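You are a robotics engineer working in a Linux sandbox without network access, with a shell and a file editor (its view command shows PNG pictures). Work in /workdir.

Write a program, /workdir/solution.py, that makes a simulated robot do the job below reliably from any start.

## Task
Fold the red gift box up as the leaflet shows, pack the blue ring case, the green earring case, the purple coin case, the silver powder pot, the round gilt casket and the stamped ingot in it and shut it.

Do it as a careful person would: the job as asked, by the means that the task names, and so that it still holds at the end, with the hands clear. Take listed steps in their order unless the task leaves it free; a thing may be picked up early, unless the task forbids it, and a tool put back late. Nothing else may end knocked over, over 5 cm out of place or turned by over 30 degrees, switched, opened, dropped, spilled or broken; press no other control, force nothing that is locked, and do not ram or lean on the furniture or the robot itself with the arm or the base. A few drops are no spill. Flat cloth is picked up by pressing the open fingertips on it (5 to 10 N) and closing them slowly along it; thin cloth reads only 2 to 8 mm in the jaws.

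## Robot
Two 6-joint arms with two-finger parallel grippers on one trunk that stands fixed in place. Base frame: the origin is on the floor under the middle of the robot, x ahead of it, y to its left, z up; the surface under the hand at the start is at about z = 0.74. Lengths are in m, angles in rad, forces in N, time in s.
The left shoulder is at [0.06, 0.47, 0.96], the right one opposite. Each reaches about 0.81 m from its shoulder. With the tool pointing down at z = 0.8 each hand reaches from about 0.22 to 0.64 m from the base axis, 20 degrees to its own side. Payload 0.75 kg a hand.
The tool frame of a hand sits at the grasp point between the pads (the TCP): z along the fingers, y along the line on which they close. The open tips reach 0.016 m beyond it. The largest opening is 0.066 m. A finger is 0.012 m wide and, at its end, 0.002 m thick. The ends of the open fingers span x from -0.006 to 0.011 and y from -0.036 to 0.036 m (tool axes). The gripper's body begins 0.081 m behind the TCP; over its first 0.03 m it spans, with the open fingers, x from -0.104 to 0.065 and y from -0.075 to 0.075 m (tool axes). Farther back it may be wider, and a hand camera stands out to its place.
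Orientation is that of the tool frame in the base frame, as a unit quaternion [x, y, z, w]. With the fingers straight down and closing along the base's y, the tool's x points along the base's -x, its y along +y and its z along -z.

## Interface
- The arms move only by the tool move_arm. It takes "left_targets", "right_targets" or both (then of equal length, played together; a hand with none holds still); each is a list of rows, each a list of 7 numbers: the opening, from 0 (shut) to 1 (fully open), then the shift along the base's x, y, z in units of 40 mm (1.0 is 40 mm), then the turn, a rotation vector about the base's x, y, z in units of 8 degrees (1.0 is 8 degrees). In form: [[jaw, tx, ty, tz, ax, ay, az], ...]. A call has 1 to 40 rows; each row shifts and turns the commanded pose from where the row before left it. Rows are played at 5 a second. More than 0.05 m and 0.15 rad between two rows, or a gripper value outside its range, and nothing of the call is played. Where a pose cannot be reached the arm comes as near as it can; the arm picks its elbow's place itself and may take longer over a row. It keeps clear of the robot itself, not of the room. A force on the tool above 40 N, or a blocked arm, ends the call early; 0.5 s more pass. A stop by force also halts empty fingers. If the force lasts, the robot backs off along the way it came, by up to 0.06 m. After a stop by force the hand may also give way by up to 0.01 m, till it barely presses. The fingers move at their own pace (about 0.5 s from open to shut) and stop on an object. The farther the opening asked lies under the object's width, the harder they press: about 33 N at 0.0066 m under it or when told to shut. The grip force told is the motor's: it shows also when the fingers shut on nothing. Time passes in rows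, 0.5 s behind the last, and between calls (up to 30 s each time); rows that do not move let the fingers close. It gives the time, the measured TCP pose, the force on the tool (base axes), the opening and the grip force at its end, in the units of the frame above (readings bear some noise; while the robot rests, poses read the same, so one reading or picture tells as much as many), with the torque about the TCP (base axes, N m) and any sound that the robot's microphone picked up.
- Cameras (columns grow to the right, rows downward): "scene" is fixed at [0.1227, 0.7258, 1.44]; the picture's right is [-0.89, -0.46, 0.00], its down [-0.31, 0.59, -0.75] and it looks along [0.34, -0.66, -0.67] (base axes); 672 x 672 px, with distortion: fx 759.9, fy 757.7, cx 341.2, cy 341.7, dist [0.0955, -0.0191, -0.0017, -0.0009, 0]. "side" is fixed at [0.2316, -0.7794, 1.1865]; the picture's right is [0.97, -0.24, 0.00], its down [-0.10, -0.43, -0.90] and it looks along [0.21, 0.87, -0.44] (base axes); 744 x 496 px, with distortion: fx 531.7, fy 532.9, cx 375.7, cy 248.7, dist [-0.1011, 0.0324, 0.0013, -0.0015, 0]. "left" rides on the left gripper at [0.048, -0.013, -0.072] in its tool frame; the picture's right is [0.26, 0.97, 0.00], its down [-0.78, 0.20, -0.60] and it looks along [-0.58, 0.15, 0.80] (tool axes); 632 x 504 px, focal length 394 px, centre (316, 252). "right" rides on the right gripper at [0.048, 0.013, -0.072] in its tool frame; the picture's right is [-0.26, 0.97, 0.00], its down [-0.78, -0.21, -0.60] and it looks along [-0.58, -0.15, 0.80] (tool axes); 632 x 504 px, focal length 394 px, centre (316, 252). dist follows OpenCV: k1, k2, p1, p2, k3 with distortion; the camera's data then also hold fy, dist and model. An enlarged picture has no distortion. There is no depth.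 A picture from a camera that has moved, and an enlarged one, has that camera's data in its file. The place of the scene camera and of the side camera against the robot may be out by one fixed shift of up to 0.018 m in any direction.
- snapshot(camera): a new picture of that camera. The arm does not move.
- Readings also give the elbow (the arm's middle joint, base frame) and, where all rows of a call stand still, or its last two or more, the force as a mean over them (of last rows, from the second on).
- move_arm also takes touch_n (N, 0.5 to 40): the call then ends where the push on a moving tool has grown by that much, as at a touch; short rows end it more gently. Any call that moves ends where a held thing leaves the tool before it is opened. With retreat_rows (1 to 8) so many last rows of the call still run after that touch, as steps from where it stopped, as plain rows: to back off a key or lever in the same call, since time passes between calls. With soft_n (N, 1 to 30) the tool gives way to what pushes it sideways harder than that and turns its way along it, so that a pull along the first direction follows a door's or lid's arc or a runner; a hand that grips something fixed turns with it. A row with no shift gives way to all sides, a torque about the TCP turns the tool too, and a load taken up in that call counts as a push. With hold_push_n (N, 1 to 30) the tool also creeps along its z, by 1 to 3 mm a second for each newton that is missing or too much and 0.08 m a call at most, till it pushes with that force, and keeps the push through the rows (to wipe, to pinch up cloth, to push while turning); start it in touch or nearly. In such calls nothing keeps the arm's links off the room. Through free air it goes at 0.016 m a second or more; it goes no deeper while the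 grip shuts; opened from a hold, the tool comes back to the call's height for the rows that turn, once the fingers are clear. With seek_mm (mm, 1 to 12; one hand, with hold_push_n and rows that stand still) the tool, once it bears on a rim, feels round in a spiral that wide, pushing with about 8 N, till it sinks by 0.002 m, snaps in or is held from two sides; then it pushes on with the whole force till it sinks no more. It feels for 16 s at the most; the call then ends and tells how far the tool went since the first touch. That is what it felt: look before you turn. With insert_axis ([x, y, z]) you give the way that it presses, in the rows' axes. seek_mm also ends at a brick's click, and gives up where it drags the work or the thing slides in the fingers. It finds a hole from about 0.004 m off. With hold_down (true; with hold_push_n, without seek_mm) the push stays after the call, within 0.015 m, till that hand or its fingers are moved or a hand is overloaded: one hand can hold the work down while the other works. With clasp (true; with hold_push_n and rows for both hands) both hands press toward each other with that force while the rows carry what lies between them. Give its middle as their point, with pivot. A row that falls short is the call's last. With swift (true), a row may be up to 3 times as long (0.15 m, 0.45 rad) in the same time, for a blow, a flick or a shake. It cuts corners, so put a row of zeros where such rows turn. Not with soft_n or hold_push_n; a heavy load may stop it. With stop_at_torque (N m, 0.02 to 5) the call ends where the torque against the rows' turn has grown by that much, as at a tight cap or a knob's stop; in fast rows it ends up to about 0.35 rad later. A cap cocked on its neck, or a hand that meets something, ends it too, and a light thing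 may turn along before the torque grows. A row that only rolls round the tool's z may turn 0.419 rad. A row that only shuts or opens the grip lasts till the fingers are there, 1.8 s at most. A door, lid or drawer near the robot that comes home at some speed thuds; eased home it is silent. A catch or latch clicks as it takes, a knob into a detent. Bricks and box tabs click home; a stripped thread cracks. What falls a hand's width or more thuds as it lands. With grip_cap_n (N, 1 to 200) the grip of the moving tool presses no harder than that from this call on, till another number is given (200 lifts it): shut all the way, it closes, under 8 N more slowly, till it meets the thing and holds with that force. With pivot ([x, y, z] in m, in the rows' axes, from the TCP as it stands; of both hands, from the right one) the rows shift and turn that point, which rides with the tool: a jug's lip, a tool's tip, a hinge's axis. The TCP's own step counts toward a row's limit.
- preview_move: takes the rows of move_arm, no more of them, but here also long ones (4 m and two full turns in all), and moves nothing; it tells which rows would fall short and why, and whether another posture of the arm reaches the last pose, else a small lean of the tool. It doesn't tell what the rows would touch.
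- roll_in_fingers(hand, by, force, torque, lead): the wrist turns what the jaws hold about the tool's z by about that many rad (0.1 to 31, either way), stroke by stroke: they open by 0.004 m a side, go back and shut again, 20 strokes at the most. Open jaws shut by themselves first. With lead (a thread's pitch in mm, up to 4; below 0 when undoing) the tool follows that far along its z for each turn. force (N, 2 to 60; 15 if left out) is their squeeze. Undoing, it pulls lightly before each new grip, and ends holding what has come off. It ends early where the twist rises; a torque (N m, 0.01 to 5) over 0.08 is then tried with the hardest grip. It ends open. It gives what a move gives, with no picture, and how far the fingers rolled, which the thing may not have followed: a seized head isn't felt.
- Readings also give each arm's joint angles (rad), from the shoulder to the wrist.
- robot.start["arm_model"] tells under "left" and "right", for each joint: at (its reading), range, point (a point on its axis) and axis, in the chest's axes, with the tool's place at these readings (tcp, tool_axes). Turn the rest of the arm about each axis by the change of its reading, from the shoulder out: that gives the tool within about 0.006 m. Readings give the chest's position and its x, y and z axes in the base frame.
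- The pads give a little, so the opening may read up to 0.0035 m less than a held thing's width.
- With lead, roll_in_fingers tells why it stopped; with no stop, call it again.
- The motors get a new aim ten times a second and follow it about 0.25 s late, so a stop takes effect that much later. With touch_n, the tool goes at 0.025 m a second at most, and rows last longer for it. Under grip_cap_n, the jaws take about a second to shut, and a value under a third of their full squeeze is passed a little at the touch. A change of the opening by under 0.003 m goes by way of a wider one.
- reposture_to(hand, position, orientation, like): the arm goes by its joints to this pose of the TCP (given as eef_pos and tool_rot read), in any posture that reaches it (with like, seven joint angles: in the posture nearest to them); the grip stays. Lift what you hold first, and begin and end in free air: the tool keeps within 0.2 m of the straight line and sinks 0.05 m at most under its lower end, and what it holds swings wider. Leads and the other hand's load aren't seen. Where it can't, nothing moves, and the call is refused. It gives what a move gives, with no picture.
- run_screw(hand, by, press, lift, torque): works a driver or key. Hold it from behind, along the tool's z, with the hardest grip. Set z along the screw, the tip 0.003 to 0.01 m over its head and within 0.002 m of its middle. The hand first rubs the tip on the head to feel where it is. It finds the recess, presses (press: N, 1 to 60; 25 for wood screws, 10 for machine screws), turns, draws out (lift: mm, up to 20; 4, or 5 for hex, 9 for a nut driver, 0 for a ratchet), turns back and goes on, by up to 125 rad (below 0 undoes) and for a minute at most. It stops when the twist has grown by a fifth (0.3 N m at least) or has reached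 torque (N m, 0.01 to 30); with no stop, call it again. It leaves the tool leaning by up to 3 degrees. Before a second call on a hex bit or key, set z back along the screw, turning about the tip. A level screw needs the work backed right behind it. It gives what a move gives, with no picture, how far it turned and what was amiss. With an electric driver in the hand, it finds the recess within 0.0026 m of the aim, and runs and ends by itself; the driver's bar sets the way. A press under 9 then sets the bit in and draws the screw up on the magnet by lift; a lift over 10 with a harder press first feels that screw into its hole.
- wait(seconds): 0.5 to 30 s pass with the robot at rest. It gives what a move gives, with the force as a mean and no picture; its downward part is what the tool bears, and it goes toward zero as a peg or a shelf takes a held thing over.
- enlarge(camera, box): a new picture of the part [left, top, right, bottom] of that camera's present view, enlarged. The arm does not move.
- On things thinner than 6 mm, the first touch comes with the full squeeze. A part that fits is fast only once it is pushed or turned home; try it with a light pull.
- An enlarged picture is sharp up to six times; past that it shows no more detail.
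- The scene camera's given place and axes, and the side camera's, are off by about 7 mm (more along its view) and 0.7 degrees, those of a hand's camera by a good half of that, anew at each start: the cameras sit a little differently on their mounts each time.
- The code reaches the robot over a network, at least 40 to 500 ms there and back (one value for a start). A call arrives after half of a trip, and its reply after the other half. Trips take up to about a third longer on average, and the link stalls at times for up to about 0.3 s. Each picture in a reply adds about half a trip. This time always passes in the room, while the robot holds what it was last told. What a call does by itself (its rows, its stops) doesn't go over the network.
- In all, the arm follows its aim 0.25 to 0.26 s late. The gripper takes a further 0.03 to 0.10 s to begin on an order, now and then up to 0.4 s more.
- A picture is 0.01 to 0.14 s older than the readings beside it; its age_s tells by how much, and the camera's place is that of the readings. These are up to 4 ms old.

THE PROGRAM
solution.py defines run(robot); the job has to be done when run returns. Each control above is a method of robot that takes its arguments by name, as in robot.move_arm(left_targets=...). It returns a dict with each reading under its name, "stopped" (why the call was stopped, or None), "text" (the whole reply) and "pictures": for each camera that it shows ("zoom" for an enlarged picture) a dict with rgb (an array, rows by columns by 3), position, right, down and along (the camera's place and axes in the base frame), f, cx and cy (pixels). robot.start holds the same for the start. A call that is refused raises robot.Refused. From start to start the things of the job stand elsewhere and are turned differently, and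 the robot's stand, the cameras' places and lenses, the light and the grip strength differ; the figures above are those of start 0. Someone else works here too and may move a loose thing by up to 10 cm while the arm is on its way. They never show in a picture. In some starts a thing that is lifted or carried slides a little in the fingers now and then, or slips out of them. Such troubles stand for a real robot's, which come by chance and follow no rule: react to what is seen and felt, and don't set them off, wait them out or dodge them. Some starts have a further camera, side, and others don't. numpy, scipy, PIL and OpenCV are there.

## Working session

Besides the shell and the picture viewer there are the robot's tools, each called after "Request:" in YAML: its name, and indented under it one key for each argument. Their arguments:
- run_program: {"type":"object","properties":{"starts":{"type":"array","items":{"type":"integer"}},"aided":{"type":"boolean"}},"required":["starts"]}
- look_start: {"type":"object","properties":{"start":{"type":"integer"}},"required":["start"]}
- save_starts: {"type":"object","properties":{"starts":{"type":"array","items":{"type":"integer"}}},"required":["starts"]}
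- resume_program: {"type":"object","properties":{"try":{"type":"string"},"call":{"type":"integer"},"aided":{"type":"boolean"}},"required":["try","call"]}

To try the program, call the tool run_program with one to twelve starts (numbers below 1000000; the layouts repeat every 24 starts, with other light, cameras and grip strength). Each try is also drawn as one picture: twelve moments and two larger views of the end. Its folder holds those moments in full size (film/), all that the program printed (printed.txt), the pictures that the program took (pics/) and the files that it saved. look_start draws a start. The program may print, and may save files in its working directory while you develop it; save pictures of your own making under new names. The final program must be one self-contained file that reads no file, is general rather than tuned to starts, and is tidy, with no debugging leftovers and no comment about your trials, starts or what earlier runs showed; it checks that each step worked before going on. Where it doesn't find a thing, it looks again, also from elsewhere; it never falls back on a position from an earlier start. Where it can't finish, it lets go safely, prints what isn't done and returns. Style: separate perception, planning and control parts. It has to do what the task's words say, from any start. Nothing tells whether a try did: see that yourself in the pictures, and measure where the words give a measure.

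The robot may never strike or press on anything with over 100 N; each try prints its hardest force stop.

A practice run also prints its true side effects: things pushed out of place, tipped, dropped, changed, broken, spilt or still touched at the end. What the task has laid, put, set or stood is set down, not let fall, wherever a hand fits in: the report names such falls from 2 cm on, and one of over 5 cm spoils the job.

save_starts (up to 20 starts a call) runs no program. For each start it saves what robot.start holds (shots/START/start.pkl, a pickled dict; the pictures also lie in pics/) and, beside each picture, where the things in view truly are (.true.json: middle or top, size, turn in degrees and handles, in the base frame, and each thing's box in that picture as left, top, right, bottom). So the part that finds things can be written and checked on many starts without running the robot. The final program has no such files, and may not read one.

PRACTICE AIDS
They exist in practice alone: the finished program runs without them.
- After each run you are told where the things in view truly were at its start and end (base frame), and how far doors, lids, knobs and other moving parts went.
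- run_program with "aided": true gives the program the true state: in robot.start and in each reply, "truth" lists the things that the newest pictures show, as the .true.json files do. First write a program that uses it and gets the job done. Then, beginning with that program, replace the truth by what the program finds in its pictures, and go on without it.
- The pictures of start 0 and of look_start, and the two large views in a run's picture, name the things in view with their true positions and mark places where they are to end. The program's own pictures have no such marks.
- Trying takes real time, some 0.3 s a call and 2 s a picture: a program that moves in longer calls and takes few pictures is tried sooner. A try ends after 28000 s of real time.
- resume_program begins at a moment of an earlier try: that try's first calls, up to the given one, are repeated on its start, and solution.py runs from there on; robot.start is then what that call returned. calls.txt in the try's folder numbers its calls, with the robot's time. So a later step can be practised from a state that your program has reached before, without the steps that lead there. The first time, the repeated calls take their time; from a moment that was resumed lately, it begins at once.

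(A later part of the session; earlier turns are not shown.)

Request:
run_program:
  starts: [0,9,20,2,5,8]
  aided: true

```text
start 0: the program ran to its end; ended at 555 s after 268 calls; force stops 1, the hardest at 40 N; side effects: none; picture: runs/022_start0/film.png
truly, at the start (base frame, m): red gift box middle [0.438, -0.005, 0.741], turned 19.0 degrees; blue ring case middle [0.552, 0.461, 0.75], turned 47.0 degrees; red gift box inside top [0.438, -0.004, 0.743], turned 19.0 degrees; green earring case middle [0.59, 0.241, 0.749], turned -49.0 degrees; purple coin case middle [0.335, -0.35, 0.748], turned 166.0 degrees; silver powder pot middle [0.438, 0.351, 0.75], turned -133.0 degrees; round gilt casket middle [0.392, -0.256, 0.75], turned -58.0 degrees; stamped ingot middle [0.494, -0.247, 0.748], turned -142.0 degrees; red gift box left front ear middle [0.356, -0.134, 0.741], turned to -0.0 degrees (shut 90.0, open 0.0); red gift box left side middle [0.325, -0.044, 0.741], turned to 0.0 degrees (shut 90.0, open 0.0); red gift box left lid wing middle [0.275, 0.132, 0.741], turned to 0.0 degrees (shut 90.0, open 0.0); red gift box lid middle [0.38, 0.165, 0.741], turned to -0.0 degrees (shut 90.0, open 0.0); red gift box left back ear middle [0.295, 0.043, 0.741], turned to 0.0 degrees (shut 90.0, open 0.0); red gift box back wall middle [0.408, 0.082, 0.741], turned to -0.0 degrees (shut 90.0, open 0.0); red gift box lid flap middle [0.353, 0.244, 0.741], turned to 0.0 degrees (shut 90.0, open 0.0); red gift box front wall middle [0.469, -0.093, 0.741], turned to -0.0 degrees (shut 90.0, open 0.0)
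truly, at the end (base frame, m): red gift box middle [0.405, -0.041, 0.741], turned 2.0 degrees; blue ring case middle [0.552, 0.461, 0.75], turned 47.0 degrees; red gift box inside top [0.404, -0.039, 0.743], turned 2.0 degrees; green earring case middle [0.59, 0.241, 0.749], turned -49.0 degrees; purple coin case middle [0.335, -0.35, 0.748], turned 166.0 degrees; silver powder pot middle [0.437, 0.365, 0.75], turned -135.0 degrees; round gilt casket middle [0.39, -0.259, 0.75], turned -60.0 degrees; stamped ingot middle [0.494, -0.247, 0.748], turned -142.0 degrees; red gift box lid flap middle [0.395, 0.222, 0.742], turned to 0.2 degrees (shut 90.0, open 0.0); red gift box wall top middle [0.408, -0.138, 0.782], turned to 61.9 degrees (shut 90.0, open 0.0); red gift box inner wall middle [0.407, -0.117, 0.797], turned to 34.7 degrees (shut 90.0, open 0.0); red gift box left front ear middle [0.338, -0.11, 0.767], turned to 88.9 degrees (shut 90.0, open 0.0); red gift box left lid wing middle [0.288, 0.138, 0.742], turned to 0.2 degrees (shut 90.0, open 0.0); red gift box front wall middle [0.408, -0.125, 0.76], turned to 51.9 degrees (shut 90.0, open 0.0); red gift box lid middle [0.398, 0.139, 0.742], turned to -0.0 degrees (shut 90.0, open 0.0); red gift box right front ear middle [0.475, -0.105, 0.766], turned to 89.0 degrees (shut 90.0, open 0.0)
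truly, parts that move: red gift box left front ear turns from 90 (shut) to 0 (open) degrees: -0 at the start, -25.3 to 156.5 on the way, 88.9 at the end; red gift box left side turns from 90 (shut) to 0 (open) degrees: 0 at the start, 0 to 146 on the way, 86.2 at the end; red gift box left lid wing turns from 90 (shut) to 0 (open) degrees: 0 at the start, 0 to 0.3 on the way, 0.2 at the end; red gift box lid turns from 90 (shut) to 0 (open) degrees: -0 at the start, -0.3 to 2.6 on the way, -0 at the end; red gift box left back ear turns from 90 (shut) to 0 (open) degrees: 0 at the start, -25.3 to 156.6 on the way, 88.6 at the end; red gift box back wall turns from 90 (shut) to 0 (open) degrees: -0 at the start, -2.3 to 1.4 on the way, 0 at the end; red gift box lid flap turns from 90 (shut) to 0 (open) degrees: 0 at the start, 0 to 0.2 on the way, 0.2 at the end; red gift box front wall turns from 90 (shut) to 0 (open) degrees: -0 at the start, -1.2 to 90.6 on the way, 51.9 at the end

start 9: the program ran to its end; ended at 648 s after 286 calls; force stops 1, the hardest at 40 N; side effects: none; picture: runs/022_start9/film.png
truly, at the start (base frame, m): red gift box middle [0.419, -0.042, 0.741], turned 7.0 degrees; blue ring case middle [0.664, 0.365, 0.75], turned -158.0 degrees; red gift box inside top [0.419, -0.04, 0.743], turned 7.0 degrees; green earring case middle [0.483, 0.416, 0.749], turned 84.0 degrees; purple coin case middle [0.399, -0.418, 0.748], turned 163.0 degrees; silver powder pot middle [0.416, 0.374, 0.75], turned -161.0 degrees; round gilt casket middle [0.571, -0.289, 0.75], turned -100.0 degrees; stamped ingot middle [0.46, -0.252, 0.748], turned 50.0 degrees; red gift box left front ear middle [0.311, -0.15, 0.741], turned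 to -0.0 degrees (shut 90.0, open 0.0); red gift box left lid wing middle [0.289, 0.127, 0.741], turned to 0.0 degrees (shut 90.0, open 0.0); red gift box lid middle [0.398, 0.137, 0.741], turned to -0.0 degrees (shut 90.0, open 0.0); red gift box left side middle [0.3, -0.056, 0.741], turned to 0.0 degrees (shut 90.0, open 0.0); red gift box left back ear middle [0.289, 0.036, 0.741], turned to 0.0 degrees (shut 90.0, open 0.0); red gift box front wall middle [0.43, -0.134, 0.741], turned to -0.0 degrees (shut 90.0, open 0.0); red gift box wall top middle [0.433, -0.161, 0.741], turned to -0.0 degrees (shut 90.0, open 0.0); red gift box back wall middle [0.408, 0.05, 0.741], turned to -0.0 degrees (shut 90.0, open 0.0)
truly, at the end (base frame, m): red gift box middle [0.41, -0.047, 0.741], turned 1.0 degrees; blue ring case middle [0.664, 0.365, 0.75], turned -158.0 degrees; red gift box inside top [0.41, -0.045, 0.743], turned 1.0 degrees; green earring case middle [0.483, 0.416, 0.749], turned 84.0 degrees; purple coin case middle [0.399, -0.418, 0.748], turned 163.0 degrees; silver powder pot middle [0.416, 0.374, 0.75], turned -161.0 degrees; round gilt casket middle [0.571, -0.289, 0.75], turned -100.0 degrees; stamped ingot middle [0.461, -0.254, 0.748], turned 48.0 degrees; red gift box lid flap middle [0.404, 0.216, 0.742], turned to 0.1 degrees (shut 90.0, open 0.0); red gift box wall top middle [0.412, -0.144, 0.782], turned to 61.3 degrees (shut 90.0, open 0.0); red gift box inner wall middle [0.411, -0.123, 0.798], turned to 32.6 degrees (shut 90.0, open 0.0); red gift box left front ear middle [0.344, -0.115, 0.765], turned to 89.4 degrees (shut 90.0, open 0.0); red gift box front wall middle [0.412, -0.131, 0.76], turned to 52.1 degrees (shut 90.0, open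 0.0); red gift box left lid wing middle [0.296, 0.134, 0.742], turned to 0.2 degrees (shut 90.0, open 0.0); red gift box lid middle [0.406, 0.133, 0.742], turned to -0.1 degrees (shut 90.0, open 0.0); red gift box right front ear middle [0.479, -0.112, 0.766], turned to 89.0 degrees (shut 90.0, open 0.0)
truly, parts that move: red gift box left front ear turns from 90 (shut) to 0 (open) degrees: -0 at the start, -50 to 156.3 on the way, 89.4 at the end; red gift box left lid wing turns from 90 (shut) to 0 (open) degrees: 0 at the start, 0 to 0.3 on the way, 0.2 at the end; red gift box lid turns from 90 (shut) to 0 (open) degrees: -0 at the start, -0.4 to 1.9 on the way, -0.1 at the end; red gift box left side turns from 90 (shut) to 0 (open) degrees: 0 at the start, 0 to 152.3 on the way, 90.3 at the end; red gift box left back ear turns from 90 (shut) to 0 (open) degrees: 0 at the start, -50 to 157.7 on the way, 87.7 at the end; red gift box front wall turns from 90 (shut) to 0 (open) degrees: -0 at the start, -1.4 to 90.6 on the way, 52.1 at the end; red gift box wall top turns from 90 (shut) to 0 (open) degrees: -0 at the start, -0.2 to 106.3 on the way, 61.3 at the end; red gift box back wall turns from 90 (shut) to 0 (open) degrees: -0 at the start, -1.8 to 1.4 on the way, 0.1 at the end

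start 20: the program ran to its end; ended at 598 s after 276 calls; force stops 1, the hardest at 40 N; side effects: none; picture: runs/022_start20/film.png
truly, at the start (base frame, m): red gift box middle [0.45, -0.073, 0.741], turned -2.0 degrees; blue ring case middle [0.611, 0.303, 0.75], turned 32.0 degrees; red gift box inside top [0.45, -0.072, 0.743], turned -2.0 degrees; green earring case middle [0.445, 0.317, 0.749], turned -61.0 degrees; purple coin case middle [0.368, -0.409, 0.748], turned 10.0 degrees; silver powder pot middle [0.395, 0.393, 0.75], turned -15.0 degrees; round gilt casket middle [0.665, -0.326, 0.75], turned -113.0 degrees; stamped ingot middle [0.497, -0.338, 0.748], turned -84.0 degrees; red gift box left lid wing middle [0.348, 0.114, 0.741], turned to 0.0 degrees (shut 90.0, open 0.0); red gift box left back ear middle [0.334, 0.024, 0.741], turned to 0.0 degrees (shut 90.0, open 0.0); red gift box lid middle [0.458, 0.107, 0.741], turned to -0.0 degrees (shut 90.0, open 0.0); red gift box lid flap middle [0.461, 0.19, 0.741], turned to 0.0 degrees (shut 90.0, open 0.0); red gift box left front ear middle [0.327, -0.163, 0.741], turned to -0.0 degrees (shut 90.0, open 0.0); red gift box back wall middle [0.454, 0.019, 0.741], turned to -0.0 degrees (shut 90.0, open 0.0); red gift box wall top middle [0.446, -0.193, 0.741], turned to -0.0 degrees (shut 90.0, open 0.0); red gift box inner wall middle [0.445, -0.219, 0.741], turned to -0.0 degrees (shut 90.0, open 0.0)
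truly, at the end (base frame, m): red gift box middle [0.411, -0.057, 0.741], turned 3.0 degrees; blue ring case middle [0.611, 0.303, 0.75], turned 32.0 degrees; red gift box inside top [0.411, -0.055, 0.743], turned 3.0 degrees; green earring case middle [0.443, 0.365, 0.749], turned -89.0 degrees; purple coin case middle [0.368, -0.409, 0.748], turned 10.0 degrees; silver powder pot middle [0.395, 0.393, 0.75], turned -15.0 degrees; round gilt casket middle [0.665, -0.326, 0.75], turned -113.0 degrees; stamped ingot middle [0.497, -0.338, 0.748], turned -84.0 degrees; red gift box lid flap middle [0.399, 0.206, 0.742], turned to 0.3 degrees (shut 90.0, open 0.0); red gift box wall top middle [0.416, -0.153, 0.782], turned to 58.4 degrees (shut 90.0, open 0.0); red gift box inner wall middle [0.415, -0.133, 0.798], turned to 36.1 degrees (shut 90.0, open 0.0); red gift box left front ear middle [0.344, -0.126, 0.768], turned to 88.9 degrees (shut 90.0, open 0.0); red gift box front wall middle [0.415, -0.14, 0.76], turned to 52.1 degrees (shut 90.0, open 0.0); red gift box left lid wing middle [0.293, 0.121, 0.742], turned to 0.2 degrees (shut 90.0, open 0.0); red gift box lid middle [0.403, 0.124, 0.742], turned to -0.2 degrees (shut 90.0, open 0.0); red gift box right front ear middle [0.481, -0.119, 0.765], turned to 89.4 degrees (shut 90.0, open 0.0)
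truly, parts that move: red gift box left lid wing turns from 90 (shut) to 0 (open) degrees: 0 at the start, 0 to 0.3 on the way, 0.2 at the end; red gift box left back ear turns from 90 (shut) to 0 (open) degrees: 0 at the start, -17.7 to 153.4 on the way, 87.7 at the end; red gift box lid turns from 90 (shut) to 0 (open) degrees: -0 at the start, -0.4 to 2.1 on the way, -0.2 at the end; red gift box lid flap turns from 90 (shut) to 0 (open) degrees: 0 at the start, 0 to 0.4 on the way, 0.3 at the end; red gift box left front ear turns from 90 (shut) to 0 (open) degrees: -0 at the start, -17.7 to 157.2 on the way, 88.9 at the end; red gift box back wall turns from 90 (shut) to 0 (open) degrees: -0 at the start, -2.3 to 1.5 on the way, 0.2 at the end; red gift box wall top turns from 90 (shut) to 0 (open) degrees: -0 at the start, -0 to 102.3 on the way, 58.4 at the end; red gift box inner wall turns from 90 (shut) to 0 (open) degrees: -0 at the start, -0.1 to 64.3 on the way, 36.1 at the end

start 2: the program ran to its end; ended at 492 s after 259 calls; force stops 0; side effects: none; picture: runs/022_start2/film.png
truly, at the start (base frame, m): red gift box middle [0.425, 0.047, 0.741], turned -24.0 degrees; blue ring case middle [0.467, 0.39, 0.75], turned -166.0 degrees; red gift box inside top [0.426, 0.049, 0.743], turned -24.0 degrees; green earring case middle [0.371, 0.373, 0.749], turned 4.0 degrees; purple coin case middle [0.479, -0.193, 0.748], turned -29.0 degrees; silver powder pot middle [0.451, 0.467, 0.75], turned -173.0 degrees; round gilt casket middle [0.547, -0.199, 0.75], turned -59.0 degrees; stamped ingot middle [0.36, -0.398, 0.748], turned -117.0 degrees; red gift box left front ear middle [0.277, 0.01, 0.741], turned to -0.0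 degrees (shut 90.0, open 0.0); red gift box inner wall middle [0.365, -0.086, 0.741], turned to 0.0 degrees (shut 90.0, open 0.0); red gift box wall top middle [0.376, -0.062, 0.741], turned to -0.0 degrees (shut 90.0, open 0.0); red gift box front wall middle [0.387, -0.037, 0.741], turned to -0.0 degrees (shut 90.0, open 0.0); red gift box left side middle [0.316, 0.097, 0.741], turned to 0.0 degrees (shut 90.0, open 0.0); red gift box right front ear middle [0.495, -0.089, 0.741], turned to -0.0 degrees (shut 90.0, open 0.0); red gift box left back ear middle [0.354, 0.181, 0.741], turned to 0.0 degrees (shut 90.0, open 0.0); red gift box right side middle [0.534, -0.003, 0.741], turned to 0.0 degrees (shut 90.0, open 0.0)
truly, at the end (base frame, m): red gift box middle [0.412, -0.048, 0.741], turned 3.0 degrees; blue ring case middle [0.467, 0.39, 0.75], turned -166.0 degrees; red gift box inside top [0.412, -0.047, 0.743], turned 3.0 degrees; green earring case middle [0.371, 0.373, 0.749], turned 4.0 degrees; purple coin case middle [0.495, -0.249, 0.748], turned 6.0 degrees; silver powder pot middle [0.451, 0.467, 0.75], turned -173.0 degrees; round gilt casket middle [0.547, -0.199, 0.75], turned -59.0 degrees; stamped ingot middle [0.36, -0.398, 0.748], turned -117.0 degrees; red gift box lid flap middle [0.4, 0.215, 0.742], turned to 0.3 degrees (shut 90.0, open 0.0); red gift box wall top middle [0.417, -0.145, 0.782], turned to 61.5 degrees (shut 90.0, open 0.0); red gift box inner wall middle [0.416, -0.124, 0.797], turned to 34.7 degrees (shut 90.0, open 0.0); red gift box left front ear middle [0.347, -0.118, 0.767], turned to 88.9 degrees (shut 90.0, open 0.0); red gift box front wall middle [0.416, -0.132, 0.76], turned to 51.5 degrees (shut 90.0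, open 0.0); wooden cloth tray middle [0.455, -0.555, 0.75], turned 0.0 degrees; red gift box left lid wing middle [0.294, 0.129, 0.742], turned to 0.2 degrees (shut 90.0, open 0.0); red gift box lid middle [0.404, 0.132, 0.742], turned to -0.0 degrees (shut 90.0, open 0.0)
truly, parts that move: red gift box left front ear turns from 90 (shut) to 0 (open) degrees: -0 at the start, -27.9 to 156.8 on the way, 88.9 at the end; red gift box inner wall turns from 90 (shut) to 0 (open) degrees: 0 at the start, -0.1 to 61.9 on the way, 34.7 at the end; red gift box wall top turns from 90 (shut) to 0 (open) degrees: -0 at the start, -0.1 to 107.6 on the way, 61.5 at the end; red gift box front wall turns from 90 (shut) to 0 (open) degrees: -0 at the start, -0.4 to 90.6 on the way, 51.5 at the end; red gift box left side turns from 90 (shut) to 0 (open) degrees: 0 at the start, 0 to 146.8 on the way, 86.6 at the end; red gift box right front ear turns from 90 (shut) to 0 (open) degrees: -0 at the start, -32.5 to 154.7 on the way, 88.4 at the end; red gift box left back ear turns from 90 (shut) to 0 (open) degrees: 0 at the start, -27.9 to 156 on the way, 88.6 at the end; red gift box right side turns from 90 (shut) to 0 (open) degrees: 0 at the start, 0 to 149.6 on the way, 89 at the end

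start 5: the program ran to its end; ended at 720 s after 375 calls; force stops 1, the hardest at 40 N; side effects: none; picture: runs/022_start5/film.png
truly, at the start (base frame, m): red gift box middle [0.456, -0.042, 0.741], turned 3.0 degrees; blue ring case middle [0.622, 0.405, 0.75], turned 167.0 degrees; red gift box inside top [0.456, -0.041, 0.743], turned 3.0 degrees; green earring case middle [0.334, 0.342, 0.749], turned 64.0 degrees; purple coin case middle [0.418, -0.273, 0.748], turned 38.0 degrees; silver powder pot middle [0.409, 0.334, 0.75], turned -176.0 degrees; round gilt casket middle [0.585, -0.263, 0.75], turned -178.0 degrees; stamped ingot middle [0.425, -0.357, 0.748], turned -3.0 degrees; red gift box left front ear middle [0.341, -0.143, 0.741], turned to -0.0 degrees (shut 90.0, open 0.0); red gift box left side middle [0.336, -0.049, 0.741], turned to 0.0 degrees (shut 90.0, open 0.0); red gift box lid middle [0.446, 0.138, 0.741], turned to -0.0 degrees (shut 90.0, open 0.0); red gift box left lid wing middle [0.337, 0.135, 0.741], turned to 0.0 degrees (shut 90.0, open 0.0); red gift box lid flap middle [0.442, 0.221, 0.741], turned to 0.0 degrees (shut 90.0, open 0.0); red gift box back wall middle [0.451, 0.05, 0.741], turned to -0.0 degrees (shut 90.0, open 0.0); red gift box front wall middle [0.461, -0.135, 0.741], turned to -0.0 degrees (shut 90.0, open 0.0); red gift box left back ear middle [0.331, 0.043, 0.741], turned to 0.0 degrees (shut 90.0, open 0.0)
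truly, at the end (base frame, m): red gift box middle [0.425, -0.046, 0.811], turned 6.0 degrees; blue ring case middle [0.622, 0.405, 0.75], turned 167.0 degrees; red gift box inside top [0.426, -0.047, 0.812], turned 6.0 degrees; green earring case middle [0.319, 0.362, 0.749], turned 43.0 degrees; purple coin case middle [0.512, -0.291, 0.748], turned 37.0 degrees; silver powder pot middle [0.406, 0.357, 0.75], turned 168.0 degrees; round gilt casket middle [0.585, -0.263, 0.75], turned -178.0 degrees; stamped ingot middle [0.425, -0.357, 0.748], turned -3.0 degrees; red gift box left lid wing middle [0.339, -0.099, 0.986], turned to 91.9 degrees (shut 90.0, open 0.0); red gift box lid flap middle [0.432, -0.105, 1.045], turned to 91.3 degrees (shut 90.0, open 0.0); red gift box left back ear middle [0.358, -0.077, 0.878], turned to 85.6 degrees (shut 90.0, open 0.0); red gift box lid middle [0.428, -0.071, 0.988], turned to 0.3 degrees (shut 90.0, open 0.0); red gift box left side middle [0.332, -0.08, 0.811], turned to 88.6 degrees (shut 90.0, open 0.0); red gift box back wall middle [0.426, -0.051, 0.903], turned to 14.0 degrees (shut 90.0, open 0.0); red gift box right lid wing middle [0.522, -0.079, 0.986], turned to 90.5 degrees (shut 90.0, open 0.0); wooden cloth tray middle [0.455, -0.605, 0.75], turned 0.0 degrees
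truly, parts that move: red gift box left front ear turns from 90 (shut) to 0 (open) degrees: -0 at the start, -28.5 to 156.1 on the way, 89.6 at the end; red gift box left side turns from 90 (shut) to 0 (open) degrees: 0 at the start, 0 to 148.7 on the way, 88.6 at the end; red gift box lid turns from 90 (shut) to 0 (open) degrees: -0 at the start, -0.9 to 12.5 on the way, 0.3 at the end; red gift box left lid wing turns from 90 (shut) to 0 (open) degrees: 0 at the start, 0 to 159.3 on the way, 91.9 at the end; red gift box lid flap turns from 90 (shut) to 0 (open) degrees: 0 at the start, 0 to 165.9 on the way, 91.3 at the end; red gift box back wall turns from 90 (shut) to 0 (open) degrees: -0 at the start, -0.8 to 36.8 on the way, 14 at the end; red gift box front wall turns from 90 (shut) to 0 (open) degrees: -0 at the start, -3 to 91.3 on the way, 89.6 at the end; red gift box left back ear turns from 90 (shut) to 0 (open) degrees: 0 at the start, -29 to 156.5 on the way, 85.6 at the end

start 8: the program ran to its end; ended at 512 s after 241 calls; force stops 1, the hardest at 40 N; side effects: none; picture: runs/022_start8/film.png
truly, at the start (base frame, m): red gift box middle [0.455, 0.085, 0.741], turned 25.0 degrees; blue ring case middle [0.509, 0.388, 0.75], turned 87.0 degrees; red gift box inside top [0.455, 0.086, 0.743], turned 25.0 degrees; green earring case middle [0.402, 0.513, 0.749], turned 126.0 degrees; purple coin case middle [0.525, -0.331, 0.748], turned 17.0 degrees; silver powder pot middle [0.634, 0.44, 0.75], turned -158.0 degrees; round gilt casket middle [0.432, -0.143, 0.75], turned -45.0 degrees; stamped ingot middle [0.528, -0.183, 0.748], turned -16.0 degrees; red gift box left front ear middle [0.387, -0.052, 0.741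], turned to -0.0 degrees (shut 90.0, open 0.0); red gift box left side middle [0.346, 0.034, 0.741], turned to 0.0 degrees (shut 90.0, open 0.0); red gift box front wall middle [0.495, 0.001, 0.741], turned to -0.0 degrees (shut 90.0, open 0.0); red gift box wall top middle [0.506, -0.024, 0.741], turned to -0.0 degrees (shut 90.0, open 0.0); red gift box left back ear middle [0.308, 0.118, 0.741], turned to 0.0 degrees (shut 90.0, open 0.0); red gift box inner wall middle [0.517, -0.048, 0.741], turned to -0.0 degrees (shut 90.0, open 0.0); red gift box right lid wing middle [0.477, 0.297, 0.741], turned to 0.0 degrees (shut 90.0, open 0.0); red gift box back wall middle [0.416, 0.169, 0.741], turned to -0.0 degrees (shut 90.0, open 0.0)
truly, at the end (base frame, m): red gift box middle [0.322, 0.062, 0.742], turned 3.0 degrees; blue ring case middle [0.509, 0.388, 0.75], turned 87.0 degrees; red gift box inside top [0.322, 0.064, 0.743], turned 3.0 degrees; green earring case middle [0.402, 0.513, 0.749], turned 126.0 degrees; purple coin case middle [0.525, -0.331, 0.748], turned 17.0 degrees; silver powder pot middle [0.634, 0.44, 0.75], turned -158.0 degrees; round gilt casket middle [0.435, -0.149, 0.75], turned -51.0 degrees; stamped ingot middle [0.528, -0.183, 0.748], turned -16.0 degrees; red gift box lid flap middle [0.311, 0.325, 0.742], turned to 0.1 degrees (shut 90.0, open 0.0); red gift box left front ear middle [0.22, -0.038, 0.763], turned to -0.8 degrees (shut 90.0, open 0.0); red gift box left side middle [0.216, 0.057, 0.763], turned to 66.4 degrees (shut 90.0, open 0.0); red gift box front wall middle [0.326, -0.031, 0.742], turned to -0.0 degrees (shut 90.0, open 0.0); red gift box lid middle [0.314, 0.242, 0.741], turned to -0.0 degrees (shut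 90.0, open 0.0); red gift box left lid wing middle [0.205, 0.24, 0.742], turned to 0.6 degrees (shut 90.0, open 0.0); red gift box wall top middle [0.327, -0.058, 0.742], turned to -0.1 degrees (shut 90.0, open 0.0); red gift box inner wall middle [0.329, -0.084, 0.741], turned to 0.1 degrees (shut 90.0, open 0.0)
truly, parts that move: red gift box left front ear turns from 90 (shut) to 0 (open) degrees: -0 at the start, -3.7 to 0.1 on the way, -0.8 at the end; red gift box left side turns from 90 (shut) to 0 (open) degrees: 0 at the start, 0 to 136.3 on the way, 66.4 at the end; red gift box front wall turns from 90 (shut) to 0 (open) degrees: -0 at the start, -0 to 0.6 on the way, -0 at the end; red gift box wall top turns from 90 (shut) to 0 (open) degrees: -0 at the start, -0.1 to 0.3 on the way, -0.1 at the end; red gift box left back ear turns from 90 (shut) to 0 (open) degrees: 0 at the start, -3.7 to 0.2 on the way, -0.9 at the end; red gift box inner wall turns from 90 (shut) to 0 (open) degrees: -0 at the start, -0 to 0.2 on the way, 0.1 at the end; red gift box right lid wing turns from 90 (shut) to 0 (open) degrees: 0 at the start, 0 to 0.2 on the way, 0.2 at the end; red gift box back wall turns from 90 (shut) to 0 (open) degrees: -0 at the start, -0.1 to 0.3 on the way, 0 at the end
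```

```bash
cd /workdir && ls && wc -l src/*.py e16.py
```

```text
cal1.py
cal2.py
cal3.py
cal4.py
cal5.py
ch.py
dry.py
e1.py
e10.py
e11.py
e12.py
e13.py
e14.py
e15.py
e16.py
e2.py
e3.py
e4.py
e5.py
e6.py
e7.py
e8.py
e9.py
exlib.py
fitarm.py
fitfr.py
fitk.py
fitk2.py
kin.py
last.sh
lay.py
lg.sh
lg2.sh
lib.py
mk.sh
mz.py
pics
reach.py
rp.py
runs
shots
solution.py
src
src_015
src_019
src_020
st.py
start0
t1.py
tmp
tq.py
ts.py
util.py
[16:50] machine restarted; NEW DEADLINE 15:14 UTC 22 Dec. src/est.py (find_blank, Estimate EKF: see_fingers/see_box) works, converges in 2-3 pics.
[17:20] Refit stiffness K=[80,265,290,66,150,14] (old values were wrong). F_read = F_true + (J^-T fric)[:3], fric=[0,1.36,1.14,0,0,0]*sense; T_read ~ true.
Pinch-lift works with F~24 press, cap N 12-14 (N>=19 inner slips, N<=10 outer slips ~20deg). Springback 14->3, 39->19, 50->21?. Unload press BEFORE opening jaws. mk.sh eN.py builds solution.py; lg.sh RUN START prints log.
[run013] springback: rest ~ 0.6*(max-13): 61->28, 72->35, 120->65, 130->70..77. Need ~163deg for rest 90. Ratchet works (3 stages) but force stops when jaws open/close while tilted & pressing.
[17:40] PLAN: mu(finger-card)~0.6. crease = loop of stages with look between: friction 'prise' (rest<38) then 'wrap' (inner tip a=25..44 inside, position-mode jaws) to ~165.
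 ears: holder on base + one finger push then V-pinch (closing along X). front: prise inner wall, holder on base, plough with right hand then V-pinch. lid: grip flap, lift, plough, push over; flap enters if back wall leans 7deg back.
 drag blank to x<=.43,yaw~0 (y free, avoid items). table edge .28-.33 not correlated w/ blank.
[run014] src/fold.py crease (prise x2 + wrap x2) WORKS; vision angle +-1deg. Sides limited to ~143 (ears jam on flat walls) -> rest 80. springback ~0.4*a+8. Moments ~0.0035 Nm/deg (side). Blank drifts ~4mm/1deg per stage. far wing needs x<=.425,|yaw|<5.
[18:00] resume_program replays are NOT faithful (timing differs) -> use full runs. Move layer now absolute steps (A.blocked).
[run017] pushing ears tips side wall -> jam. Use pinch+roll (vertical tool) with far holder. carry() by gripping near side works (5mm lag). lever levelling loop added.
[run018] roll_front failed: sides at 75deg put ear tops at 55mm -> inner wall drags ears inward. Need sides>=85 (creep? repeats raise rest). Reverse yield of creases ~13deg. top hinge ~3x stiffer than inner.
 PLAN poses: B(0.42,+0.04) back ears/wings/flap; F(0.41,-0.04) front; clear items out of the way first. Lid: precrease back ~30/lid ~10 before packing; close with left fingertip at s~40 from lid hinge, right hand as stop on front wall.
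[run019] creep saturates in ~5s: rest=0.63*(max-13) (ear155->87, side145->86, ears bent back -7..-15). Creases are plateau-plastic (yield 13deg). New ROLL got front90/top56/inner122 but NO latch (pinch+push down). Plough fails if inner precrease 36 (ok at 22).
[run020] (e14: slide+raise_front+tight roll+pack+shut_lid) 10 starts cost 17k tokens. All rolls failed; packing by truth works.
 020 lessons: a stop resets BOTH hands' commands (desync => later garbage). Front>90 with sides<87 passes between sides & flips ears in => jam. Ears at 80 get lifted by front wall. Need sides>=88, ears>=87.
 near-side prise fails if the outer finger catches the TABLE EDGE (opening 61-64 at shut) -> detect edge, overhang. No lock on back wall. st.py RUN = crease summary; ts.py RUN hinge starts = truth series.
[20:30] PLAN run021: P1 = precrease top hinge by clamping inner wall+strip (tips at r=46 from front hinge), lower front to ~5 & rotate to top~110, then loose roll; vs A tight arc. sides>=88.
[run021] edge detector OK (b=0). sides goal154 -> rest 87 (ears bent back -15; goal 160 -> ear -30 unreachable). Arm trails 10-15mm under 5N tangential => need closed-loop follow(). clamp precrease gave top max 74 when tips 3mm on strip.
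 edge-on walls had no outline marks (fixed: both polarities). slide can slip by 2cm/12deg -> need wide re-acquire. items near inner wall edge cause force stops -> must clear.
  178 src/card.py
  107 src/ctl.py
   62 src/dev.py
   93 src/est.py
  286 src/fold.py
   15 src/geo.py
   27 src/job.py
   24 src/kin.py
   46 src/more1.py
   33 e16.py
  871 total
```

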